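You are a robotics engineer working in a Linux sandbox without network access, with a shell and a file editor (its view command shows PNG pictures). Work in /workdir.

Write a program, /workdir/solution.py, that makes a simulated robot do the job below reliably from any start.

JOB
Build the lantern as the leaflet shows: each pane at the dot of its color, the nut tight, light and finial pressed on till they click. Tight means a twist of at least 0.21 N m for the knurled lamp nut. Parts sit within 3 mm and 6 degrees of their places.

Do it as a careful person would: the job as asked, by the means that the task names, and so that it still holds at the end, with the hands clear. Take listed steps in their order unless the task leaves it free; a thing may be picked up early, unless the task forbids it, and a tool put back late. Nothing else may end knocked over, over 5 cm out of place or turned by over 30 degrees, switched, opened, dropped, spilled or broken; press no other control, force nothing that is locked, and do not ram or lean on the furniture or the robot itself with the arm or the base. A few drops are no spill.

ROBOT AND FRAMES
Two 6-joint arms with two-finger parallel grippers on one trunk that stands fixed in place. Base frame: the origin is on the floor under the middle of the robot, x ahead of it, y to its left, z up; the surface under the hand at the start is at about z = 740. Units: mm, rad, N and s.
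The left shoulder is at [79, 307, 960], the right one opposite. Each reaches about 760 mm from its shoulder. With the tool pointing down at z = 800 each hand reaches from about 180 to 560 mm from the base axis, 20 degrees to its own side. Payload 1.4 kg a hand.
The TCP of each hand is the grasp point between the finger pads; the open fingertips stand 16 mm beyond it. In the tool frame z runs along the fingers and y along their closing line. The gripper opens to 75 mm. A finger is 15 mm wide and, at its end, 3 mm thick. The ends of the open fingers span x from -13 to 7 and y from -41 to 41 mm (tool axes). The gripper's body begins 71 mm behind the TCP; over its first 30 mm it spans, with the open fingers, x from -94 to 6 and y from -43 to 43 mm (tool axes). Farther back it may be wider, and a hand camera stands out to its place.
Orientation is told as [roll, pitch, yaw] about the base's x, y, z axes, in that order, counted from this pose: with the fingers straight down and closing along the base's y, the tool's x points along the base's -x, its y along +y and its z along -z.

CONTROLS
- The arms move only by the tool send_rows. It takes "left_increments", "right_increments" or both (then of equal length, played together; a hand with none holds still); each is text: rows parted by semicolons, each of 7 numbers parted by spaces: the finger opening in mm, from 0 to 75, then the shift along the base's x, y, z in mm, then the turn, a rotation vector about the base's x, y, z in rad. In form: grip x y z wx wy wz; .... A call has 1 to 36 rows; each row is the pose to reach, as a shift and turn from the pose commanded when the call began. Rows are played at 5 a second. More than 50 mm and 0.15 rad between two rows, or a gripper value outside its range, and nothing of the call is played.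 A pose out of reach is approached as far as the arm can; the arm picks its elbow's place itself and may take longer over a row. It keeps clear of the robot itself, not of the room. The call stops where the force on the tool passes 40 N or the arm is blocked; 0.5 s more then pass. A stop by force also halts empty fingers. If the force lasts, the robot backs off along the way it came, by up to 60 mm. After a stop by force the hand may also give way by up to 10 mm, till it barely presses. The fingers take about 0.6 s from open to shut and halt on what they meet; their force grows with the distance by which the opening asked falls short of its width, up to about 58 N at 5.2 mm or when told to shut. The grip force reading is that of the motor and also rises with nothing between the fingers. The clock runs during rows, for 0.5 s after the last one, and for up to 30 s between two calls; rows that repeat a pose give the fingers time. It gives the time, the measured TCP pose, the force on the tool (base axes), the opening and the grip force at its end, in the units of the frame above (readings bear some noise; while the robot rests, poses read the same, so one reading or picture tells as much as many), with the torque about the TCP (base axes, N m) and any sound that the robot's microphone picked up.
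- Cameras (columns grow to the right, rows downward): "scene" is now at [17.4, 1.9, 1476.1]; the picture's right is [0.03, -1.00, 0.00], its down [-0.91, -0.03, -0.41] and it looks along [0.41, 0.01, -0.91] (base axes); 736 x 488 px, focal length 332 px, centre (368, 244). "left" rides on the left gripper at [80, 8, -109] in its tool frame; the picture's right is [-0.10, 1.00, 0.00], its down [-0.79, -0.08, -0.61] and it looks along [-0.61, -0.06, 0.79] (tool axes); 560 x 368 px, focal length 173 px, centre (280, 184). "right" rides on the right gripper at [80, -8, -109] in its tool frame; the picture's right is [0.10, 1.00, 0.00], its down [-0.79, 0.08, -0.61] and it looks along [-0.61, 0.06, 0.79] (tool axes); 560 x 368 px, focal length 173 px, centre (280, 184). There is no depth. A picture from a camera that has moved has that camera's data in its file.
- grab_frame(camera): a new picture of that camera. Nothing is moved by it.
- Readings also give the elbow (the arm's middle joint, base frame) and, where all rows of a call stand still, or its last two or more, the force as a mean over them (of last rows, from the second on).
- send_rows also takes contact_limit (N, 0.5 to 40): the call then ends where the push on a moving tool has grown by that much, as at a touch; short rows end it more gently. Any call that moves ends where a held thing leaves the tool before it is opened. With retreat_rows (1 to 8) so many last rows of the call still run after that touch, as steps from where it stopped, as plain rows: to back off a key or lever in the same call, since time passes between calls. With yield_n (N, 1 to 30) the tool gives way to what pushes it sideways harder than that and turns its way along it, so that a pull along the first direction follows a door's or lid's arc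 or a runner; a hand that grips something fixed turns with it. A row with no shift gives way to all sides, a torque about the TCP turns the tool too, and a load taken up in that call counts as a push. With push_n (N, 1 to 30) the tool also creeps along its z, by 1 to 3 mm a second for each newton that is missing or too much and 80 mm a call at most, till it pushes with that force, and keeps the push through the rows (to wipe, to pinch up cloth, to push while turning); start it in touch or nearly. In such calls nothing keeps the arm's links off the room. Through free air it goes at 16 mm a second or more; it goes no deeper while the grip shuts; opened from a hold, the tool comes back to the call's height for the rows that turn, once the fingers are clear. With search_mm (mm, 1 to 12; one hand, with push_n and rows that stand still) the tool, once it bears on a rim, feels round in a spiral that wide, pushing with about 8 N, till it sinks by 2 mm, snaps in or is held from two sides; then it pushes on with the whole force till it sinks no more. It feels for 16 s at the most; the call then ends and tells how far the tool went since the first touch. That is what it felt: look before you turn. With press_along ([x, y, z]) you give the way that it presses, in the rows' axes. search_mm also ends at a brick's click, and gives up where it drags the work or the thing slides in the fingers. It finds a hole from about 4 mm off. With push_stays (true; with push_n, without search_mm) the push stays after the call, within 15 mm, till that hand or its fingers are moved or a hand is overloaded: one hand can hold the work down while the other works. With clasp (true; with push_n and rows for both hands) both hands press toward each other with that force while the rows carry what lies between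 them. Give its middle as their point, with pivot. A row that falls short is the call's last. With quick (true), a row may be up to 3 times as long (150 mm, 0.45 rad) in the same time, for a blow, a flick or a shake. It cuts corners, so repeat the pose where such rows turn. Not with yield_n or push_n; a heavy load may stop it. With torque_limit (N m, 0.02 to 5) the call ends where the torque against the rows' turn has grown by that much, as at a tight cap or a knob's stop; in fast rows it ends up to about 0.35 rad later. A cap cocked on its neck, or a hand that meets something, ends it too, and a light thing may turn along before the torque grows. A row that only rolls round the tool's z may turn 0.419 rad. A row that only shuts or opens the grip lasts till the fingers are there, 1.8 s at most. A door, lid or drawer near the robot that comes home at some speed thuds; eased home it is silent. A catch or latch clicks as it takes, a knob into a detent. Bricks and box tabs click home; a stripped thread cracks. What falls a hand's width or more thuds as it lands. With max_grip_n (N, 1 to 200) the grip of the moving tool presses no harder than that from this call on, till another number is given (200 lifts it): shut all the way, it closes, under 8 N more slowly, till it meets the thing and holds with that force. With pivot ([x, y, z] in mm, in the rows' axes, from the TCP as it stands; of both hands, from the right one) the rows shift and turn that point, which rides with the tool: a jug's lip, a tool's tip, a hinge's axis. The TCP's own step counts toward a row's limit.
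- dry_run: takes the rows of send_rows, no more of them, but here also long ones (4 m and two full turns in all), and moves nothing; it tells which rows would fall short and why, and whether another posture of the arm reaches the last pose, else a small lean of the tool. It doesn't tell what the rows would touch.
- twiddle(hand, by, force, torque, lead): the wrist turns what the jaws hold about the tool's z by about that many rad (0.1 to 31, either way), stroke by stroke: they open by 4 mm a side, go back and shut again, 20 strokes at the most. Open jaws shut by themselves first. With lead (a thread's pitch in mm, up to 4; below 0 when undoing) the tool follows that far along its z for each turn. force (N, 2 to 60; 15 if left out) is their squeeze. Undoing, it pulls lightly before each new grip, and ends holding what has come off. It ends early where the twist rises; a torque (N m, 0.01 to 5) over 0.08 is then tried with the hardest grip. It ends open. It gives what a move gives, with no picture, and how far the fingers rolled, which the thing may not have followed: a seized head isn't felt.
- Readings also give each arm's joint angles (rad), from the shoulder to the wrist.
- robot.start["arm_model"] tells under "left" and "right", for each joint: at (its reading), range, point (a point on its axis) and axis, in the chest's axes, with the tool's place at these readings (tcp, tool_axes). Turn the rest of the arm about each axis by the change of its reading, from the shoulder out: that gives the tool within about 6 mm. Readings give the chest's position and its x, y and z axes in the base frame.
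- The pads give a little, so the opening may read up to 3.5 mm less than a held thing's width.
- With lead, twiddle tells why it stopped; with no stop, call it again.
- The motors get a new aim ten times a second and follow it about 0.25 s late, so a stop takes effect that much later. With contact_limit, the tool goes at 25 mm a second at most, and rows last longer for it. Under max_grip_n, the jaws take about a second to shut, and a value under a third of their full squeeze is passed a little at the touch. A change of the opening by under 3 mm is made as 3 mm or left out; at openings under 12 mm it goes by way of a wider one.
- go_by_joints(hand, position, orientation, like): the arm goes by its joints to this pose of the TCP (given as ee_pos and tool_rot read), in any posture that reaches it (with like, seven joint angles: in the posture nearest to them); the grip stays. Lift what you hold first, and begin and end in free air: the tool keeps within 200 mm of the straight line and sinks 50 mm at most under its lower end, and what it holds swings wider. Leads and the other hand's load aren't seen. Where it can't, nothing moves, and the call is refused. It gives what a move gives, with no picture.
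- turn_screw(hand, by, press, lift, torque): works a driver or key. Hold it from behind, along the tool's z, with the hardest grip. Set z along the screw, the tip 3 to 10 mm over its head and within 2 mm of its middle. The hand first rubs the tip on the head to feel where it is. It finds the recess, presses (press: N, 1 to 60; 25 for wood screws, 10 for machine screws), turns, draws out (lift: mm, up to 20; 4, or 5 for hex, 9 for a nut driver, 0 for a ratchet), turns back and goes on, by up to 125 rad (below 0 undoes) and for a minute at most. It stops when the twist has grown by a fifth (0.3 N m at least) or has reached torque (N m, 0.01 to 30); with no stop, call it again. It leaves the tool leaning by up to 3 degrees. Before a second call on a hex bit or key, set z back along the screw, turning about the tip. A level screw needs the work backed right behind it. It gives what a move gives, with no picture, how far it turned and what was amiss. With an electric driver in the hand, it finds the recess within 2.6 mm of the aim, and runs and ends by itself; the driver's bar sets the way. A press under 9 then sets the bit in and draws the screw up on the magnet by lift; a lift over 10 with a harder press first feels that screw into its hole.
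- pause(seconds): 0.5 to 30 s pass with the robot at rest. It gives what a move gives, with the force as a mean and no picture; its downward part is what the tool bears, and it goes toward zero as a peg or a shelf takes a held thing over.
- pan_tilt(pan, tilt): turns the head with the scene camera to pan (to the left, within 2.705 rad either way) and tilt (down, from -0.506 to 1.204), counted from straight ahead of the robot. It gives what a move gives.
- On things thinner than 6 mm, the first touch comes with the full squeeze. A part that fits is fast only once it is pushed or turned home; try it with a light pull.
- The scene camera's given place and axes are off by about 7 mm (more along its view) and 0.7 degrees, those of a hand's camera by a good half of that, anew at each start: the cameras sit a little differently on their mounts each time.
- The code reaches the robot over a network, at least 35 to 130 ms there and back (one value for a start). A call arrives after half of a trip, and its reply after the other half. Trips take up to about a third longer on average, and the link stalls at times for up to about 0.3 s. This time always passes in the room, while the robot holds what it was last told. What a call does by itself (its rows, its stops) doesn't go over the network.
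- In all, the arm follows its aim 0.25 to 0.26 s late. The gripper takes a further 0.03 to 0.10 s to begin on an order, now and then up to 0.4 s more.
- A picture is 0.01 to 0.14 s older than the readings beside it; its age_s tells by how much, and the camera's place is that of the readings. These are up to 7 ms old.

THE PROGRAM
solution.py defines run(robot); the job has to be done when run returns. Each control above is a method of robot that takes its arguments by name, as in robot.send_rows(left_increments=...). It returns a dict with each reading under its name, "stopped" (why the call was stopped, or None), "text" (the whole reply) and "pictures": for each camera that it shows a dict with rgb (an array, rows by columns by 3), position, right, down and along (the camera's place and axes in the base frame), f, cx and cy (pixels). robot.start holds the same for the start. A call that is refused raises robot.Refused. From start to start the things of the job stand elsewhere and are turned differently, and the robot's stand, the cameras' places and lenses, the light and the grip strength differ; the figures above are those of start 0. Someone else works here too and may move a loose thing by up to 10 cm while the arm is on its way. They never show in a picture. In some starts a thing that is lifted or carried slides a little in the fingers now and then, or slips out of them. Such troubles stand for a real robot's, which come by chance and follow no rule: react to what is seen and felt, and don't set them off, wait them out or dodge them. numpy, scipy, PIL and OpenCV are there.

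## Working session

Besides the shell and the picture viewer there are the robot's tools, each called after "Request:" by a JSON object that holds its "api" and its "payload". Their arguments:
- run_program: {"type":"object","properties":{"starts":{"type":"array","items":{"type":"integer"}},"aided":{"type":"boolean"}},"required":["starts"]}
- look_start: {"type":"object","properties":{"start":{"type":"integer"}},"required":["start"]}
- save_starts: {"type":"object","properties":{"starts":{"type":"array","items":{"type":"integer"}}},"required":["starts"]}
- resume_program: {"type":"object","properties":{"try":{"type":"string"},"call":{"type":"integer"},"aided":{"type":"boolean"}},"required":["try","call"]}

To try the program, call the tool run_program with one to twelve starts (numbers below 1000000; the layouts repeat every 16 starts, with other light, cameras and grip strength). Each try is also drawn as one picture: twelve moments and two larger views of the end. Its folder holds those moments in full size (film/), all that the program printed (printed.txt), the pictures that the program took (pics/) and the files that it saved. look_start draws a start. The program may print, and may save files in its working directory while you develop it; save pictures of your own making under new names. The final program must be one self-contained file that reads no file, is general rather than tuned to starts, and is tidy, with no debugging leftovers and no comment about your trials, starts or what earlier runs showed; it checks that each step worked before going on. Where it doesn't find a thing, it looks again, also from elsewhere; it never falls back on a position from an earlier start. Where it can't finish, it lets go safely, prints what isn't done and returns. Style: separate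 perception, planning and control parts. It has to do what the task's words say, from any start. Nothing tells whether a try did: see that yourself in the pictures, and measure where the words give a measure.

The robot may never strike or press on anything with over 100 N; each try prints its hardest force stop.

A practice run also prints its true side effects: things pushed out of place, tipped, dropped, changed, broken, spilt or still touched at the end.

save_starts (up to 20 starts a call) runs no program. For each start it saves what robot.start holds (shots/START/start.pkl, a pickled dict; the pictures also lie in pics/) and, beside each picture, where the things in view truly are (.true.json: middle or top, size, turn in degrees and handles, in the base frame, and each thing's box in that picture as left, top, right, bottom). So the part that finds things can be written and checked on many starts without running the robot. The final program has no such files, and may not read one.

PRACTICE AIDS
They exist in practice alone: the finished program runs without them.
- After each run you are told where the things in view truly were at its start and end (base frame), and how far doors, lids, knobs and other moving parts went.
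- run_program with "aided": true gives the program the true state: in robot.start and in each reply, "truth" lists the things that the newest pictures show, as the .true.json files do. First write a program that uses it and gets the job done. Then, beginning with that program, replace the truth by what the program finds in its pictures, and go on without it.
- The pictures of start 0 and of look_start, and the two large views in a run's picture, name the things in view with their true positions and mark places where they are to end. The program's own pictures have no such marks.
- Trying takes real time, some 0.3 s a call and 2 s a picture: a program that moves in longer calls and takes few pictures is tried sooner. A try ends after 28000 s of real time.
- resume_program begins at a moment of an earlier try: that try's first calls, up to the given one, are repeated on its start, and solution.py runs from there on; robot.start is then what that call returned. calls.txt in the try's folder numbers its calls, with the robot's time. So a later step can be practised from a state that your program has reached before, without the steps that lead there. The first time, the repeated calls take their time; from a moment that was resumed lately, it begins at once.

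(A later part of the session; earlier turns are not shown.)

```bash
cd /workdir; cat dev/p1_geom.py dev/p2_arm.py dev/p3_vision.py dev/p4_parts.py
```

```text
import collections
import functools
import itertools
import math

import cv2
import numpy as np
from scipy.sparse.csgraph import dijkstra
from scipy.spatial import ConvexHull
from scipy.spatial.distance import cdist
from scipy.spatial.transform import Rotation

cv2.setNumThreads(1)


# =============================================================================
# Geometry. Poses are 4x4 matrices; lengths are mm, angles rad.
# =============================================================================

UP = np.array([0.0, 0.0, 1.0])
DEG = math.pi / 180


def rotation(vector):
    return cv2.Rodrigues(np.asarray(vector, float).reshape(3, 1))[0]


def rotation_vector(matrix):
    return Rotation.from_matrix(matrix[:3, :3]).as_rotvec()


def frame(position=(0, 0, 0), turn=(0, 0, 0)):
    """A pose from a position and either a rotation vector or a matrix."""
    turn = np.asarray(turn, float)
    pose = np.eye(4)
    pose[:3, :3] = turn if turn.ndim == 2 else rotation(turn)
    pose[:3, 3] = position
    return pose


def upright(position, yaw=0.0):
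    return frame(position, (0, 0, yaw))


def inverse(pose):
    return frame(-pose[:3, :3].T @ pose[:3, 3], pose[:3, :3].T)


def apply(pose, points):
    return np.asarray(points, float) @ pose[:3, :3].T + pose[:3, 3]


def shifted(pose, shift):
    return frame(pose[:3, 3] + shift, pose[:3, :3])


def nudged(pose, step):
    """The pose shifted and turned about its origin, both in the outer axes."""
    return frame(pose[:3, 3] + step[:3], rotation(step[3:6]) @ pose[:3, :3])


def turned_about(pose, point, turn):
    spin = rotation(turn)
    return frame(point - spin @ point, spin) @ pose


def difference(target, pose):
    """The step that nudges pose onto target."""
    return np.r_[target[:3, 3] - pose[:3, 3], rotation_vector(target[:3, :3] @ pose[:3, :3].T)]


def straight_line(start, end, spacing=5.0):
    """Poses from start to end, both included."""
    step = difference(end, start)
    count = math.ceil(max(length(step[:3]), 150 * length(step[3:]), 1e-6) / spacing)
    return np.array([nudged(start, step * k / count) for k in range(count + 1)])


def unit(vector):
    vector = np.asarray(vector, float)
    return vector / np.maximum(np.linalg.norm(vector, axis=-1, keepdims=True), 1e-9)


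def length(vector):
    return float(np.linalg.norm(vector))


def heading(angle):
    return np.array([math.cos(angle), math.sin(angle), 0.0])


def azimuth(vector):
    return math.atan2(vector[1], vector[0])


def wrap(angle, period=2 * math.pi):
    return (angle + period / 2) % period - period / 2


def yaw_of(pose):
    return azimuth(pose[:3, 0])


def lean_of(pose):
    return math.acos(np.clip(pose[2, 2], -1, 1))


def regular_polygon(radius, sides, phase=0.0, centre=(0, 0)):
    angles = phase + np.arange(sides) * 2 * math.pi / sides
    return np.c_[np.cos(angles), np.sin(angles)] * radius + centre[:2]


def at_height(outline, z):
    return np.c_[outline, np.full(len(outline), float(z))]


def nearest_rotation(matrix):
    u, _, vt = np.linalg.svd(matrix)
    return u @ vt


class Shape:
    """A rigid thing: convex solids that hide and collide, and edges that show in pictures."""

    def __init__(self):
        self.points = np.zeros((0, 3))
        self.tangents = np.zeros((0, 3))
        self.planes = np.zeros((0, 4))
        self.solids = []
        self.hulls = []
        self.cones = []

    def line(self, a, b, spacing=3.0):
        a, b = np.asarray(a, float), np.asarray(b, float)
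        count = max(1, round(length(b - a) / spacing) - 1)
        along = np.arange(1, count + 1)[:, None] / (count + 1)
        return self._edge(a + along * (b - a), np.tile(unit(b - a), (count, 1)))

    def loop(self, corners, spacing=3.0):
        for a, b in zip(corners, np.roll(corners, -1, axis=0)):
            self.line(a, b, spacing)
        return self

    def circle(self, centre, radius, spacing=3.0):
        ring = at_height(regular_polygon(1.0, max(12, round(2 * math.pi * radius / spacing))), 0)
        return self._edge(ring * radius + centre, np.cross(UP, ring))

    def solid(self, corners):
        self.solids.append(len(self.planes))
        self.planes = np.vstack([self.planes, np.unique(ConvexHull(corners).equations.round(5), axis=0)])
        self.hulls.append(corners)
        return self

    def box(self, low, high):
        return self.solid(np.array(list(itertools.product(*zip(low, high))), float))

    def prism(self, outline, low, high, spacing=None):
        """An upright convex prism; its edges are used only if they are given a spacing."""
        bottom, top = at_height(outline, low), at_height(outline, high)
        if spacing:
            self.loop(bottom, spacing).loop(top, spacing)
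            for a, b in zip(bottom, top):
                self.line(a, b, spacing)
        return self.solid(np.vstack([bottom, top]))

    def lathe(self, profile, spacing=3.0, centre=(0, 0), rims=True):
        """A body of revolution about z, from (radius, height) pairs going upward."""
        for (r0, z0), (r1, z1) in zip(profile, profile[1:]):
            if z1 > z0:
                self.cones.append((np.array([*centre, 0.0]), r0, z0, r1, z1, spacing))
                self.solid(np.vstack([at_height(regular_polygon(r, 16, centre=centre), z)
                                      for r, z in ((r0, z0), (r1, z1))]))
        for radius, z in profile if rims else ():
            if radius > 2:
                self.circle((*centre, z), radius, spacing)
        return self

    def _edge(self, points, tangents):
        self.points = np.vstack([self.points, points])
        self.tangents = np.vstack([self.tangents, tangents])
        return self

    def edges_from(self, eye):
        """Points and tangents of the edges and contours seen from eye (own axes)."""
        points, tangents = [self.points], [self.tangents]
        for centre, r0, z0, r1, z1, spacing in self.cones:
            x, y, z = eye - centre
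            cosine = (r0 + (r1 - r0) * (z - z0) / (z1 - z0)) / max(math.hypot(x, y), 1e-6)
            if abs(cosine) < 0.98:
                count = max(1, round(math.hypot(r1 - r0, z1 - z0) / spacing))
                along = (np.arange(count)[:, None] + 0.5) / count
                for side in (-1, 1):
                    out = heading(math.atan2(y, x) + side * math.acos(cosine))
                    a, b = centre + out * r0 + UP * z0, centre + out * r1 + UP * z1
                    points.append(a + along * (b - a))
                    tangents.append(np.tile(unit(b - a), (count, 1)))
        points, tangents = np.vstack(points), np.vstack(tangents)
        seen = ~self.hides(points, eye, -0.1)
        return points[seen], tangents[seen]

    def hides(self, points, eye, margin):
        """Which points lie behind or inside the solids, grown by margin, as seen from eye."""
        if not self.solids or not len(points):
            return np.zeros(len(points), bool)
        start = (self.planes[:, :3] @ points.T + self.planes[:, 3:] - margin).astype(np.float32)
        change = (self.planes @ np.r_[eye, 1.0] - margin).astype(np.float32)[:, None] - start
        crossing = -start / np.where(change == 0, np.float32(1e-9), change)
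        enter = np.maximum.reduceat(np.where(change < 0, crossing, 0), self.solids)
        leave = np.minimum.reduceat(np.where(change >= 0, crossing, 1), self.solids)
        return (np.maximum(enter, 0) < np.minimum(leave, 1)).any(axis=0)

    def clearance(self, points):
        """A lower bound of each point's distance from the solids."""
        return np.maximum.reduceat(self.planes[:, :3] @ points.T + self.planes[:, 3:], self.solids).min(axis=0)

    def corners(self):
        return np.vstack(self.hulls)

    def bounds(self):
        return self.corners.min(axis=0), self.corners.max(axis=0)

    def middle(self):
        return np.mean(self.bounds, axis=0)

    def radius(self):
        return float(np.linalg.norm(self.corners - self.middle, axis=1).max())

    def inner(self):
        """Some points well inside the shape."""
        points = np.random.default_rng(0).uniform(*self.bounds, (1500, 3))
        return points[self.clearance(points) < -1][:36]

    def balls(self):
        """Balls (x, y, z, radius) that roughly fill the shape."""
        axes = [np.linspace(low + 2, high - 2, math.ceil((high - low) / 14) + 1) for low, high in zip(*self.bounds)]
        grid = np.unique(np.array(list(itertools.product(*axes))), axis=0)
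        grid = grid[self.clearance(grid) < 3]
        return np.c_[grid, np.full(len(grid), 3.0)]


# =============================================================================
# Model of the robot. Its joints are turn, shoulder, elbow, wrist pitch, wrist yaw and roll.
# =============================================================================

SIDES = {"left": 1, "right": -1}
TOOL_DOWN = np.diag([-1.0, 1.0, -1.0])


def tool_pose(position, yaw=0.0, tilt=0.0):
    """The tool with its closing line level, pointing down and tilted toward the heading yaw."""
    return frame(position, rotation(UP * yaw) @ rotation((0, -tilt, 0)) @ TOOL_DOWN)


class Linkage:
    """Closed-form kinematics of one arm; every method takes stacks of poses or joints."""

    SHOULDER_OUT, UPPER, FORE, WRIST = 20.0, 264.0, (-60.0, 245.0), 74.0
    WRIST_TO_TCP = np.array([44.0, 0.0, 166.4])
    LOW = np.array([-2.55, -1.536, 0.035, -1.536, -1.536, -2.059])
    HIGH = np.array([2.55, 2.059, 3.054, 1.536, 1.536, 2.059])
    GUARD = np.array([(x, side * y, z, radius) for side in (-1, 1) for x, y, z, radius in (
        (0, 40, 14, 20), (-74, 46, -58, 27), (-8, 46, -58, 27), (-90, 40, -86, 12), (92, 0, -122, 20), (-44, 0, -166, 40))])

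    def __init__(self, side, chest):
        self.root = np.asarray(chest, float) + (60.0, 300.0 * side, 0.0)

    def joints(self, poses, offsets=0.0):
        """Joint angles, and how far (rad) they are from the nearest limit; below 0 out of reach."""
        axes = poses[..., :3, :3]
        wrist = poses[..., :3, 3] - axes @ self.WRIST_TO_TCP - self.root
        turn = np.arctan2(wrist[..., 1], wrist[..., 0])
        out = np.stack([np.cos(turn), np.sin(turn), np.zeros_like(turn)], axis=-1)
        along = axes[..., 2]
        pitch = np.arctan2((along * out).sum(axis=-1), along[..., 2])
        pitch = np.where(pitch < -0.5, pitch + 2 * math.pi, pitch)
        yaw = np.arcsin(np.clip(np.cross(out, along)[..., 2], -1, 1))
        across = out * np.cos(pitch)[..., None] - UP * np.sin(pitch)[..., None]
        roll = np.arctan2(-(across * axes[..., 1]).sum(axis=-1), (across * axes[..., 0]).sum(axis=-1))
        u = np.hypot(wrist[..., 0], wrist[..., 1]) - self.SHOULDER_OUT - self.WRIST * np.sin(pitch)
        z = wrist[..., 2] - self.WRIST * np.cos(pitch)
        fore = math.hypot(*self.FORE)
        cosine = (u * u + z * z - self.UPPER ** 2 - fore ** 2) / (2 * self.UPPER * fore)
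        bend = np.arccos(np.clip(cosine, -1, 1))
        shoulder = np.arctan2(u, z) - np.arctan2(fore * np.sin(bend), self.UPPER + fore * np.cos(bend))
        elbow = bend - math.atan2(*self.FORE)
        angles = np.stack([turn, shoulder, elbow, pitch - shoulder - elbow, yaw, roll], axis=-1) - offsets
        margin = np.minimum(angles - self.LOW, self.HIGH - angles).min(axis=-1)
        return angles, np.minimum(margin, np.minimum(bend - 0.3, (1 - cosine) * 4))

    def chain(self, angles):
        """The tool's pose, and each joint's axis and a point on it."""
        turn, shoulder, elbow, wrist, yaw, roll = np.moveaxis(np.asarray(angles, float), -1, 0)[..., None]
        out = np.concatenate([np.cos(turn), np.sin(turn), np.zeros_like(turn)], axis=-1)
        side = np.cross(UP, out)

        def pitched(angle):
            return out * np.cos(angle) - UP * np.sin(angle), out * np.sin(angle) + UP * np.cos(angle)

        points = [self.root + 0 * out, self.root + self.SHOULDER_OUT * out]
        points.append(points[-1] + self.UPPER * pitched(shoulder)[1])
        across, along = pitched(shoulder + elbow)
        points.append(points[-1] + self.FORE[0] * across + self.FORE[1] * along)
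        across, along = pitched(shoulder + elbow + wrist)
        points += [points[-1] + self.WRIST * along] * 2
        z = along * np.cos(yaw) + side * np.sin(yaw)
        x = across * np.cos(roll) + np.cross(z, across) * np.sin(roll)
        poses = np.zeros(x.shape[:-1] + (4, 4))
        poses[..., :3, :3] = np.stack([x, np.cross(z, x), z], axis=-1)
        poses[..., :3, 3] = points[-1] + poses[..., :3, :3] @ self.WRIST_TO_TCP
        poses[..., 3, 3] = 1
        return poses, np.stack([UP + 0 * out, side, side, side, -across, z], axis=-2), np.stack(points, axis=-2)

    def body_clearance(self, angles):
        """How far the hand is from where the robot stops it for the sake of its own stand and shoulders."""
        tools = self.chain(np.atleast_2d(angles))[0]
        x, y, z = np.moveaxis(self.GUARD[:, :3] @ tools[:, :3, :3].transpose(0, 2, 1) + tools[:, None, :3, 3], -1, 0)
        stand = np.stack([x - 153, np.abs(y) - 430, z - 860])
        shoulder = np.stack([np.hypot(x - 60, np.abs(y) - 300) - 55, z - 1010])
        return (np.minimum(*(np.linalg.norm(np.maximum(beyond, 0), axis=0) for beyond in (stand, shoulder)))
                - self.GUARD[:, 3]).min(axis=1)


class Calibration:
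    """Where hand and camera truly are, given the readings; learnt from sightings of the base.

    Its values are six joint offsets, six joints' give under the arm's weight (rad per N m),
    the error of the camera's mount and the error of the arm's root.
    """

    MOUNTS = {1: frame((80, 7.7, -108.6), (-0.49664, -0.54734, 1.6017)),
              -1: frame((80, -7.7, -108.6), (-0.53356, -0.48354, 1.41522))}
    GIVE = np.array([0.0, 0.03, 0.06, 0.35, 0.7, 0.3]) * DEG
    SPREAD = np.r_[np.array([0.6, 0.6, 0.6, 2.5, 2.5, 2.5, 0.01, 0.03, 0.04, 0.15, 0.2, 0.2]) * DEG,
                   2.2, 2.2, 4.0, 0.004, 0.004, 0.004, 15, 15, 10, 0.01, 0.012, 0.015]
    NOISE = np.array([0.5, 0.5, 0.5, 0.002, 0.002, 0.002])

    def __init__(self, side, chest):
        self.side, self.linkage = side, Linkage(side, chest)
        self.values = np.zeros(len(self.SPREAD))
        self.whitening = np.diag(1 / self.SPREAD)
        self.expected = self.values.copy()
        self.sightings = []

    def mount(self, values=None):
        values = self.values if values is None else values
        return self.MOUNTS[self.side] @ frame(values[12:15], values[15:18])

    def _root(self, values):
        return shifted(turned_about(np.eye(4), self.linkage.root, values[21:24]), values[18:21])

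    def _weight_torques(self, angles):
        tool, axes, points = self.linkage.chain(angles)
        gripper = tool[..., :3, 3] + tool[..., :3, :3] @ (-40.0, 0.0, -95.0)
        centres = np.concatenate([(points[..., :5, :] + points[..., 1:, :]) / 2, gripper[..., None, :]], axis=-2)
< truncated lines 361-580 >
...near = ~hidden & (line @ line - along ** 2 < radius ** 2) & (along - radius < distances) & (along > -radius)
        if near.any():
            back = inverse(thing.pose)
            hidden[near] = thing.shape.hides(apply(back, points[near]), apply(back, eye), margin)
    return hidden


def visible_edges(group, things, eye, hidden=lambda points: np.zeros(len(points), bool)):
    """Points and tangents (base frame) along those edges of the group that show from eye."""
    found = []
    for thing in group:
        points, tangents = thing.shape.edges_from(apply(inverse(thing.pose), eye))
        edges = np.c_[apply(thing.pose, points), tangents @ thing.pose[:3, :3].T]
        edges = edges[~hidden(edges[:, :3])]
        found.append(edges[~hidden_by([other for other in things if other is not thing], edges[:, :3], eye)])
    return np.hsplit(np.vstack(found), 2)


class Outline:
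    """The edges of a group of things that a view should show."""

    def __init__(self, view, group, things=()):
        self.view, back = view, inverse(view.pose)
        self.points, self.tangents = visible_edges(group, things, view.pose[:3, 3],
                                                   lambda points: view.blocked(apply(back, points)))

    def scores(self, to_camera, most=140):
        """How well the edges show, summed, for each of many maps from the base frame to the camera's."""
        if not len(self.points):
            return np.zeros(len(to_camera))
        chosen = np.linspace(0, len(self.points) - 1, min(most, len(self.points))).astype(int)
        return len(self.points) * np.concatenate([self.view.match(self.points[chosen], self.tangents[chosen], part)
                                                  for part in np.array_split(to_camera, len(to_camera) // 500 + 1)])


class Fit:
    """The outcome of fit_edges: parameters, their covariance, and per outline its points and hits."""

    def __init__(self, values, covariance, hits, counts):
        self.values, self.covariance = values, covariance
        self.hits, self.counts = np.array(hits), np.array(counts)

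    def quality(self, which=slice(None), prior=3):
        """The share of the expected edges that show, over the chosen outlines."""
        return float(np.sum(self.hits[which]) / (np.sum(self.counts[which]) + prior))


def fit_edges(outlines, to_cameras, spread, start=None, reaches=(2.5, 1.8, 1.3, 1.2)):
    """Adjust parameters till the outlines lie on edges in the pictures.

    to_cameras(values) gives for each outline the map from its points to its camera's axes;
    spread is the prior standard deviation of each parameter about zero.
    """
    spread = np.asarray(spread, float)
    values = np.zeros(len(spread)) if start is None else np.array(start, float)
    pixel_noise = 0.6
    for reach in reaches:
        found = []
        for outline, to_camera in zip(outlines, to_cameras(values)):
            view, local = outline.view, apply(to_camera, outline.points)
            pixels, normals = view.pixels(local), view.normals(local, outline.tangents @ to_camera[:3, :3].T)
            offsets, clarity = view.find_edges(pixels, normals, reach) if len(local) else ([], [])
            found.append((normals, (pixels * normals).sum(axis=1) + offsets, clarity))

        def misses(trial):
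            return np.concatenate([
                (outline.view.pixels(apply(to_camera, outline.points)) * normals).sum(axis=1) - lines
                for outline, (normals, lines, _), to_camera in zip(outlines, found, to_cameras(trial))])

        clarity = np.concatenate([entry[2] for entry in found])
        miss = misses(values)
        slopes = np.column_stack([(misses(values + step) - miss) / 1e-3 for step in np.diag(spread * 1e-3)])
        scaled = values / spread
        for width in (0.5 * reach, 0.35 * reach, 0.3 * reach):
            weights = clarity / (1 + (miss / width) ** 2) ** 2 / pixel_noise ** 2
            information = slopes.T @ (slopes * weights[:, None]) + np.eye(len(spread))
            step = -np.linalg.solve(information, slopes.T @ (weights * miss) + scaled)
            scaled, miss = scaled + step, miss + slopes @ step
        values = scaled * spread
    counts = [len(outline.points) for outline in outlines]
    hits = [part.sum() for part in np.split(clarity * (np.abs(miss) < 0.7), np.cumsum(counts)[:-1])]
    return Fit(values, np.linalg.inv(information) * np.outer(spread, spread), hits, counts)


# =============================================================================
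# The kit. A part's origin is on its axis, on the face it rests on; the base's is on its top.
# =============================================================================

TABLE = 740.0
BASE_TOP = TABLE + 24
NUT_SEAT, THREAD_START, THREAD_TOP, ROD_TIP = 128.0, 133.5, 139.0, 167.5
PITCH = 1.0
POST_RING, DOT_RING = 68.0, 72.0
POST_HEIGHT, TENON, PIN = 96.0, 16.0, 8.5
PANE_WIDTH, PANE_HEIGHT = 57.0, 95.0


def rectangle(half_x, half_y):
    return np.array([(half_x, half_y), (-half_x, half_y), (-half_x, -half_y), (half_x, -half_y)])


def ring_shape(profile, bore, spacing=3.0):
    shape = Shape().lathe(profile, spacing)
    return shape.circle((0, 0, 0), bore, spacing).circle((0, 0, profile[-1][1]), bore, spacing)


def base_shape():
    shape = Shape().prism(regular_polygon(95, 6, 30 * DEG), -22, 0, 6)
    for k in range(6):
        corner = (30 + 60 * k) * DEG
        shape.loop(at_height(regular_polygon(8.25, 3, corner + math.pi, heading(corner) * POST_RING), 0))
        shape.circle(heading(60 * k * DEG) * DOT_RING, 6.4)
    shape.lathe([(4.7, 0), (4.7, THREAD_TOP - 1)], 5, rims=False)
    return shape.lathe([(2.8, THREAD_TOP - 1), (2.8, ROD_TIP)], 2.5, rims=False).circle((0, 0, ROD_TIP), 2.8)


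def post_shape():
    """A hexagonal bar with a groove in every other face (one faces x), a pin and a tenon."""
    shape = Shape()
    half = np.array([(5.05, 2.65), (9.53, 2.65), (9.53, 5.5)])
    thirds = [rotation(UP * k * 120 * DEG)[:2, :2] for k in range(3)]
    wing = np.vstack([half, (half * (1, -1))[::-1] @ thirds[1].T])
    outline = np.vstack([wing @ third.T for third in thirds])
    for third in thirds:
        shape.prism(wing @ third.T, 0, POST_HEIGHT)
    shape.prism(outline[[0, 5, 6, 11, 12, 17]], 0, POST_HEIGHT)
    shape.loop(at_height(outline, 0), 1.7).loop(at_height(outline, POST_HEIGHT), 1.7)
    for k, corner in enumerate(outline):
        if k % 6 not in (0, 5):
            shape.line((*corner, 0), (*corner, POST_HEIGHT), 7)
    shape.lathe([(3, POST_HEIGHT), (3, POST_HEIGHT + 2.5), (1, POST_HEIGHT + PIN)], 1.7, rims=False)
    shape.prism(regular_polygon(8.4, 3, math.pi), 3 - TENON, 0, 1.7)
    tip = at_height(regular_polygon(6.0, 3, math.pi), -TENON)
    return shape.loop(tip, 1.7).solid(np.vstack([tip, at_height(regular_polygon(8.4, 3, math.pi), 3 - TENON)]))


def roof_shape():
    shape = Shape().prism(regular_polygon(88, 6), 0, 7.5, 6).lathe([(22, 7.5), (22, 22)])
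    for centre in regular_polygon(POST_RING, 6):
        shape.circle((*centre, 0), 3.8).circle((*centre, 7.5), 3.8)
    return shape.circle((0, 0, 0), 5.2).circle((0, 0, 22), 5.2)


def finial_shape():
    shape = Shape().lathe([(8, 0), (8, 9), (5, 12.3), (9, 17.8), (9, 22.4), (1.8, 30.3)], 1.5, rims=False)
    return shape.circle((0, 0, 0), 8, 1.5).circle((0, 0, 9), 8, 1.5).circle((0, 0, 0), 3.0, 1.5)


def leaflet_shape():
    """A card that leans back on its prop; its face looks toward -x."""
    face = np.array([(0, -210, 0), (0, 210, 0), (150, 210, 257), (150, -210, 257)], float)
    return Shape().solid(np.vstack([face, face[:2] + (160, 0, 0)]))


SHAPES = {
    "base": base_shape(),
    "light": ring_shape([(24.7, 0), (24.7, 15), (13.8, 15), (13.8, 21.7)], 5.1),
    "tube": ring_shape([(19, 0), (19, 60)], 15.5),
    "post": post_shape(),
    "pane": Shape().prism(rectangle(PANE_WIDTH / 2, 2), 0, PANE_HEIGHT, 3),
    "roof": roof_shape(),
    "cap": ring_shape([(20, 0), (20, 5), (15.1, 9.8)], 5.1),
    "nut": ring_shape([(13.9, 0), (13.9, 10.8)], 5.1, 2.0),
    "bead": ring_shape([(9.3, 0), (12, 2.8), (12, 14.8), (9.2, 18)], 3.1, 2.0),
    "finial": finial_shape(),
    "post rack": Shape().prism(rectangle(69, 44), 0, 24, 5),
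    "pane rack": Shape().prism(rectangle(39.6, 104.6), 0, 24, 5),
    "leaflet": leaflet_shape(),
    "stand": Shape().box((-200, -420, 600), (154, 420, 860)),
    "unseen": Shape().box((160, -800, TABLE), (900, 800, BASE_TOP + ROD_TIP)),
}

# What stands in the racks, how deep, and where.
RACKS = {
    "post rack": ("post", TENON + 1, [upright((x, y, 23.3), 120 * DEG) for x in (-48, 0, 48) for y in (-24, 24)]),
    "pane rack": ("pane", 18.0, [upright((0, y, 6)) for y in np.linspace(-85, 85, 6)]),
}


def lying(height, lift=0.0):
    """A part on its side, its own z along x and its own x downward."""
    return frame((0, 0, height), (0, math.pi / 2 - lift, 0))


# For each kind its colour, and the ways it rests on the table: a pose, and the turn after which that looks the same.
LOOKS = {
    "base": ("warm", [(frame(UP * (BASE_TOP - TABLE)), 60)]),
    "roof": ("warm", [(np.eye(4), 60)]),
    "post rack": ("warm", [(np.eye(4), 360)]),
    "pane rack": ("vivid", [(np.eye(4), 180)]),
    "light": ("pale", [(np.eye(4), 0)]),
    "tube": ("pale", [(np.eye(4), 0), (lying(19), 180)]),
    "cap": ("warm", [(np.eye(4), 0)]),
    "nut": ("warm", [(np.eye(4), 0)]),
    "bead": ("teal", [(np.eye(4), 0), (lying(12), 180)]),
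    "finial": ("warm", [(lying(8, 3 * DEG), 360), (np.eye(4), 0)]),
    "post": ("warm", [(lying(9.5), 360), (lying(9.5) @ upright((0, 0, 0), math.pi), 360)]),
    "pane": ("vivid", [(lying(2) @ upright((0, 0, 0), math.pi / 2), 180)]),
}

# How a part is held: width and height of the grip, how far the fingertips reach beyond it, the tilt of the
# tool that suits it best, the squeeze (N), the number of turns about its axis that map it on itself,
# and whether it has to be pressed on till it clicks.
Handling = collections.namedtuple("Handling", "width height beyond tilt squeeze turns clicks")
HANDLING = {
    "light": Handling(49.0, 16.0, 6.0, 55, 58, 24, True),
    "tube": Handling(38.0, 50.0, 6.0, 60, 15, 24, False),
    "post": Handling(19.0, 68.0, 6.0, 35, 58, 3, False),
    "pane": Handling(4.0, 76.0, 6.0, 35, 58, 2, False),
    "roof": Handling(44.0, 17.5, 6.0, 30, 58, 6, False),
    "cap": Handling(40.0, 8.8, 6.0, 20, 58, 24, False),
    "nut": Handling(27.5, 11.0, 6.0, 20, 58, 24, False),
    "bead": Handling(24.0, 12.5, 6.0, 20, 58, 24, False),
    "finial": Handling(18.0, 19.0, 4.5, 55, 58, 24, True),
}

# The grips that differ by more than their tilt: heading about the part's axis (degrees), shift, width, cost and skew.
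Way = collections.namedtuple("Way", "yaw shift width cost skew", defaults=(0, (0, 0, 0), None, 0.0, 0))
WAYS = {"light": [Way(shift=(-2.5, 0, 0))],
        "post": [Way(30), Way(90), Way(0, width=22, cost=3), Way(60, width=22, cost=3)],
        "pane": [Way(), Way(shift=(10, 0, 5), cost=0.3), Way(shift=(17, 0, 9), cost=0.9)],
        "roof": [Way(0), Way(20), Way(40)]}

# Grips that only serve to bring a lying part out of a corner.
ROUGH_WAYS = {"finial": [Way(shift=(0, 0, -14), width=16)] + [Way(skew=skew, cost=1) for skew in (-35, -18, 18, 35)]
              + [Way(shift=(0, 0, -4), width=30, cost=2, skew=90)],
              "post": [Way(yaw, (0, 0, z), skew=skew) for yaw in (30, 90) for z in (-55, 15) for skew in (-20, 0, 20)],
              "bead": [Way(skew=-25), Way(skew=25), Way(shift=(0, 0, -3.5), width=18, skew=90)],
              "tube": [Way(shift=(0, 0, -40)), Way(shift=(0, 0, -20), width=60, skew=90)]}


class Thing:
    """A part or a fixture, where it is believed to be, and the place in a fixture that it fills."""

    def __init__(self, kind, pose, shape=None):
        self.kind, self.pose = kind, pose
        self.shape = shape or SHAPES[kind]
        self.place, self.seated, self.presses = None, False, 0
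        self.dot = None
        self.sure, self.hints = True, []

    @property
    def middle(self):
        return apply(self.pose, self.shape.middle)

    @property
    def carrier(self):
        return self.place.carrier if self.place else None


# Where the way into a place narrows: the height above the seat, and how well the part has to be centred there.
Gate = collections.namedtuple("Gate", "height tolerance")


class Place:
    """Where a part can go: a pose in a fixture or on the table, and the gates above it, highest first.

    Below the height safe the part is guided all the way, and only has to be pushed or let go.
    """

    def __init__(self, kind, local, gates=(), carrier=None, dot=None):
        self.kind, self.local, self.gates, self.carrier, self.dot = kind, local, gates, carrier, dot
        self.entry = gates[0].height if gates else 0.0
        self.safe = min(gates[-1].height - 3, 43.0 if kind == "light" else 25.0) if gates else 0.0
        self.tip = -UP * TENON * (kind == "post")

    @property
    def pose(self):
        return self.carrier.pose @ self.local if self.carrier else self.local

    def hitches(self, lowest, highest):
        """The shifts from the seat at which a part may come to rest: on its way down, or askew on the last gate."""
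        aside = np.arange(-2, 2.1, 0.25) * self.gates[0].tolerance
        return np.vstack([np.outer(np.arange(lowest - 1, highest, 0.5), UP),
                          [(x, y, self.gates[-1].height) for x in aside for y in aside if aside[-1] > 4] or UP * 0])


def as_delivered(kind):
    """A thing of this kind, with what stands in it."""
    group = [Thing(kind, np.eye(4))]
    content, depth, poses = RACKS.get(kind, (None, 0.0, []))
    for pose in poses:
        group.append(Thing(content, pose))
        group[-1].place = Place(content, pose, [Gate(depth, 0.7)], group[0])
    return group


def leaflet_steps(base):
    """The steps of the leaflet; each is a list of places, to be filled in any order."""
    def on_rod(kind, height, *gates, yaw=0.0):
        return [Place(kind, upright(UP * height, yaw), [Gate(top - height, play) for top, play in gates], base)]

    sides = np.arange(6) * 60 * DEG
    posts = [Place("post", upright(heading(a) * POST_RING, a), [Gate(TENON, 0.7)], base) for a in sides + 30 * DEG]
    panes = [Place("pane", upright(heading(a) * POST_RING * math.cos(30 * DEG), a + 90 * DEG),
                   [Gate(POST_HEIGHT, 0.7)], base, dot) for dot, a in enumerate(sides)]
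    over_thread = (ROD_TIP, 1.5), (THREAD_TOP, 0.8)
    return [on_rod("light", 0.0, *over_thread), on_rod("tube", 16.0, (ROD_TIP, 6.0), (22.0, 0.9)), posts, panes,
            on_rod("roof", POST_HEIGHT, *over_thread, (POST_HEIGHT + PIN, 1.2), yaw=30 * DEG),
            on_rod("cap", 118.0, *over_thread), on_rod("nut", THREAD_START, *over_thread),
            on_rod("bead", THREAD_TOP, (ROD_TIP, 0.5)), on_rod("finial", 157.0, (ROD_TIP, 0.5))]
```

```bash
cd /workdir; sed -n 112,220p dev/p2_arm.py; sed -n 1,125p dev/p3_vision.py
```

```text
    def _weight_torques(self, angles):
        tool, axes, points = self.linkage.chain(angles)
        gripper = tool[..., :3, 3] + tool[..., :3, :3] @ (-40.0, 0.0, -95.0)
        centres = np.concatenate([(points[..., :5, :] + points[..., 1:, :]) / 2, gripper[..., None, :]], axis=-2)
        weights = np.triu(np.tile([0.0, 1.4, 1.0, 0.45, 0.4, 0.7], (6, 1))) * 9.81e-3
        levers = weights @ centres - weights.sum(axis=1)[:, None] * points
        return (axes * np.cross(UP, levers)).sum(axis=-1)

    def chain(self, angles, values=None):
        """The true pose of the tool and places of the joints at these joint readings."""
        values = self.values if values is None else values
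        bent = angles + values[:6] + (self.GIVE + values[6:12]) * self._weight_torques(angles)
        tool, _, points = self.linkage.chain(bent)
        root = self._root(values)
        return root @ tool, apply(root, points)

    def tool(self, angles):
        return self.chain(angles)[0]

    def joints(self, poses):
        """The joint readings that bring the tool to these true poses, and their margins."""
        angles, margin = self.linkage.joints(inverse(self._root(self.values)) @ poses, self.values[:6])
        return angles - (self.GIVE + self.values[6:12]) * self._weight_torques(angles), margin

    def set_mount(self, values, covariance):
        floor = np.diag([0.3, 0.3, 0.5, 0.002, 0.002, 0.002]) ** 2
        self.values[12:18] = self.expected[12:18] = values
        self.whitening[12:18, 12:18] = np.linalg.cholesky(np.linalg.inv(covariance + floor)).T

    def learn(self, angles, seen, true):
        """Take in that a thing at the pose true was seen at the pose seen in the camera."""
        self.sightings.append((angles, inverse(seen), true))
        angles, back, true = (np.array(column) for column in zip(*self.sightings))

        def misses(values):
            error = np.linalg.inv(true) @ self.chain(angles, values)[0] @ self.mount(values) @ np.linalg.inv(back)
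            return np.c_[error[:, :3, 3], Rotation.from_matrix(error[:, :3, :3]).as_rotvec()] / self.NOISE

        for _ in range(2):
            miss = misses(self.values)
            weights = 1 / np.sqrt(1 + (miss ** 2).sum(axis=1, keepdims=True) / 30)
            slopes = np.column_stack([((misses(self.values + step) - miss) * weights).ravel() / step.max()
                                      for step in np.diag(self.SPREAD * 1e-3)])
            wanted = np.r_[-(miss * weights).ravel(), self.whitening @ (self.expected - self.values)]
            self.values += np.linalg.lstsq(np.vstack([slopes, self.whitening]) * self.SPREAD, wanted,
                                           rcond=None)[0] * self.SPREAD


class Hand:
    """The gripper's form in the tool's axes."""

    OPEN = 75.0
    PINCH = np.array([0.0, 0.0, 10.0])
    LEVELS = np.array([16, 8, 0, -10, -25, -40, -53])
    THICKNESS = {-1: np.array([2.4, 3.9, 5.3, 7.0, 13.1, 19.4, 24.8]),
                 1: np.array([2.2, 3.9, 5.5, 7.6, 14.4, 21.4, 25.6])}
    NEAR_EDGE = {-1: 6.0 + (16 - LEVELS) * 0.0014, 1: 6.0 - (16 - LEVELS) * 0.027}
    FAR_EDGE = np.array([-6.6, -13.0, -19.8, -27.7, -39.9, -52.0, -63.0])

    @classmethod
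    def _fingers(cls, side, gap):
        """For each finger, three of its edges from the tip upward."""
        for finger in (-1, 1):
            way = finger * side
            back = np.c_[cls.NEAR_EDGE[finger], way * (gap / 2 + cls.THICKNESS[finger]), cls.LEVELS]
            face = np.c_[cls.NEAR_EDGE[finger], np.full(7, way * gap / 2), cls.LEVELS]
            far = np.c_[cls.FAR_EDGE, way * (gap / 2 + np.maximum(0, -cls.LEVELS) * 0.04), cls.LEVELS]
            yield back, face, far

    @classmethod
    def outline(cls, side, gap):
        """The fingers' edges as the hand's own camera sees them."""
        shape = Shape()
        for back, face, far in cls._fingers(side, gap):
            for edge in (back, far[:5]):
                for a, b in zip(edge, edge[1:]):
                    shape.line(a, b, 2.0)
            shape.line(face[0], back[0], 0.6)
        return shape

    @classmethod
    @functools.lru_cache(maxsize=64)
    def shape(cls, side, gap):
        """Solids that hide things."""
        shape = Shape()
        for edges, levels in itertools.product(cls._fingers(side, gap), ([0, 3], [3, 6])):
            shape.solid(np.vstack([edge[levels] for edge in edges]))
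        reach = max(43.0, gap / 2 + 27)
        shape.box((-76, -reach, -72), (9, reach, -53)).box((-94, -45, -101), (7, 45, -71))
        return shape.prism(regular_polygon(33, 12, centre=(-44, 0)), -200, -101)

    @classmethod
    @functools.lru_cache(maxsize=64)
    def balls(cls, gap):
        """Balls (x, y, z, radius) that fill the hand."""
        balls = []
        for z, count in ((14.5, 3), (8, 3), (0, 4), (-9, 4), (-19, 4), (-31, 4), (-45, 3), (-60, 3)):
            radius = np.interp(-z, -cls.LEVELS, cls.THICKNESS[1]) / 2 + 0.5
            for x in np.linspace(7 - radius, np.interp(-z, -cls.LEVELS, cls.FAR_EDGE) + radius, count):
                balls += [(x, way * (gap / 2 + radius - 0.5), z, radius) for way in (-1, 1)]
        balls += [(x, y, -64, 12) for x in (-62, -34, -5) for y in (-32, -11, 11, 32)]
        balls += [(x, y, -85, 17) for x in (-80, -56, -32, -8) for y in (-30, -10, 10, 30)]
        balls += [(-44, 0, z, 35) for z in (-115, -140)]
        balls += [(x, y, z, 6) for x, z in ((-70, -59), (-88, -77)) for y in (-36, -20, -7, 0, 7, 20, 36)]
        balls += [(x, 0, -122, 12) for x in (5, 25, 45, 65)] + [(84, y, -116, 14) for y in (-9, 9)]
        return np.array(balls, float)


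# =============================================================================
# Perception, part 1: pictures, and fitting shapes to their edges.
# =============================================================================

def recent(method):
    """A property that is kept for the last few objects asked."""
    return property(functools.lru_cache(maxsize=3)(method))


class View:
    """A picture, with its lens and the best known pose of its camera (right, down, along)."""

    OPPONENT = np.array([[0.3, 0.55, 0.15], [0.75, -0.75, 0.0], [0.3, 0.3, -0.6]], np.float32)

    def __init__(self, picture):
        self.rgb = np.asarray(picture["rgb"])
        self.focal = float(picture["f"])
        self.centre = np.array([picture["cx"], picture["cy"]]) - 0.5
        axes = np.column_stack([picture["right"], picture["down"], picture["along"]])
        self.told = frame(picture["position"], nearest_rotation(axes))
        self.pose = self.told
        self.size = np.array(self.rgb.shape[1::-1])
        self.blockers = []

    @recent
    def image(self):
        """Brightness and two opponent colours, scaled so that edges are as steep in dim or soft pictures as in others."""
        image = cv2.GaussianBlur(self.rgb.astype(np.float32) @ self.OPPONENT.T, (0, 0), 0.5)
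        fine, coarse = (np.hypot(*np.gradient(layer)) for layer in (image[..., 0], cv2.GaussianBlur(image[..., 0], (0, 0), 1.5)))
        steep = coarse >= np.percentile(coarse, 98)
        softness = 1.5 / math.sqrt(np.clip((fine[steep].sum() / (coarse[steep].sum() + 1)) ** 2 - 1, 0.6, 2.25))
        return image * np.float32(120.0 * softness / max(np.percentile(self.rgb[::4, ::4, 1], 70), 20.0))

    def pixels(self, local):
        return local[..., :2] / np.maximum(local[..., 2:], 1.0) * self.focal + self.centre

    def project(self, points):
        return self.pixels(apply(inverse(self.pose), points))

    def rays(self, pixels):
        slope = (np.asarray(pixels, float) - self.centre) / self.focal
        return np.concatenate([slope, np.ones_like(slope[..., :1])], axis=-1) @ self.pose[:3, :3].T

    def on_plane(self, pixels, z):
        rays = self.rays(pixels)
        return self.pose[:3, 3] + rays * (z - self.pose[2, 3]) / np.minimum(rays[..., 2:], -1e-3)

    def inside(self, pixels, border=3):
        return np.all((pixels > border) & (pixels < self.size - 1 - border), axis=-1)

    @staticmethod
    def sample(image, pixels):
        count = pixels.size // 2
        grid = np.resize(pixels.astype(np.float32), (count // 256 + 1, 256, 2))
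        values = cv2.remap(image, grid, None, cv2.INTER_LINEAR, borderMode=cv2.BORDER_REPLICATE)
        return values.reshape((-1,) + image.shape[2:])[:count].reshape(pixels.shape[:-1] + image.shape[2:])

    def blocked(self, local):
        """Which points (camera axes) are out of the picture or behind the robot's own hands."""
        hidden = ~self.inside(self.pixels(local)) | (local[:, 2] < 15)
        for shape, in_camera, margin in self.blockers:
            back = inverse(in_camera)
            hidden |= shape.hides(apply(back, local), back[:3, 3], margin)
        return hidden

    def normals(self, local, tangents):
        along = tangents[..., :2] * local[..., 2:] - local[..., :2] * tangents[..., 2:]
        return unit(along[..., ::-1] * [-1, 1])

    def find_edges(self, pixels, normals, reach):
        """Offsets along the normals to the likeliest edges, and how clear each is (0 to 1)."""
        steps = np.arange(-math.ceil(reach * 2) - 2, math.ceil(reach * 2) + 3) * 0.5
        across = pixels[:, None] + normals[:, None] * steps[:, None]
        side = (normals[:, ::-1] * [0.7, -0.7])[:, None]
        profile = sum(self.sample(self.image, across + side * k) for k in (-1, 0, 1)) / 3
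        slope = np.linalg.norm(profile[:, 2:] - profile[:, :-2], axis=2)
        before, here, after = slope[:, :-2], slope[:, 1:-1], slope[:, 2:]
        offsets = steps[2:-2] + 0.25 * (before - after) / np.minimum(before + after - 2 * here, -1e-3)
        clarity = np.where((here >= before) & (here > after), here ** 2 / (here ** 2 + 10.0 ** 2), 0)
        best = np.argmax(clarity * here ** 0.25 * np.exp(-(steps[2:-2] / reach) ** 2), axis=1)
        rows = np.arange(len(pixels))
        return np.clip(offsets[rows, best], -reach - 1, reach + 1), clarity[rows, best]

    @recent
    def colours(self):
        return Colours(self)

    @recent
    def strength(self):
        """How clear an edge is at each pixel, times the cosine and the sine of twice its direction."""
        gx = cv2.Sobel(self.image, cv2.CV_32F, 1, 0, scale=1 / 8)
        gy = cv2.Sobel(self.image, cv2.CV_32F, 0, 1, scale=1 / 8)
        ones = np.ones(3, np.float32)
        xx, yy, xy = (gx * gx) @ ones, (gy * gy) @ ones, (gx * gy) @ ones
        scale = 1 / (xx + yy + 7.0 ** 2)
        cosine, sine = (cv2.GaussianBlur(part * scale, (0, 0), 0.8) for part in (xx - yy, 2 * xy))
        return np.dstack([cosine, sine])

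    def match(self, points, tangents, in_camera):
        """Mean edge strength under the given edge points, for each of many poses (n x 4 x 4)."""
        axes = in_camera[:, :3, :3].transpose(0, 2, 1)
        local = points @ axes + in_camera[:, None, :3, 3]
        normals = self.normals(local, tangents @ axes)
        pixels = np.clip(np.rint(self.pixels(local)).astype(int), 0, self.size - 1)
        (cosine, sine), (x, y) = np.moveaxis(self.strength[pixels[..., 1], pixels[..., 0]], -1, 0), np.moveaxis(normals, -1, 0)
        return (cosine * (x * x - y * y) + sine * 2 * x * y).mean(axis=1)


def hidden_by(things, points, eye, margin=0.8):
    """Which points lie behind these things, as seen from eye."""
    hidden = np.zeros(len(points), bool)
    rays, distances = unit(points - eye), np.linalg.norm(points - eye, axis=1)
    for thing in things:
        line, radius = thing.middle - eye, thing.shape.radius + margin
        along = rays @ line
        near = ~hidden & (line @ line - along ** 2 < radius ** 2) & (along - radius < distances) & (along > -radius)
        if near.any():
            back = inverse(thing.pose)
            hidden[near] = thing.shape.hides(apply(back, points[near]), apply(back, eye), margin)
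    return hidden


def visible_edges(group, things, eye, hidden=lambda points: np.zeros(len(points), bool)):
```

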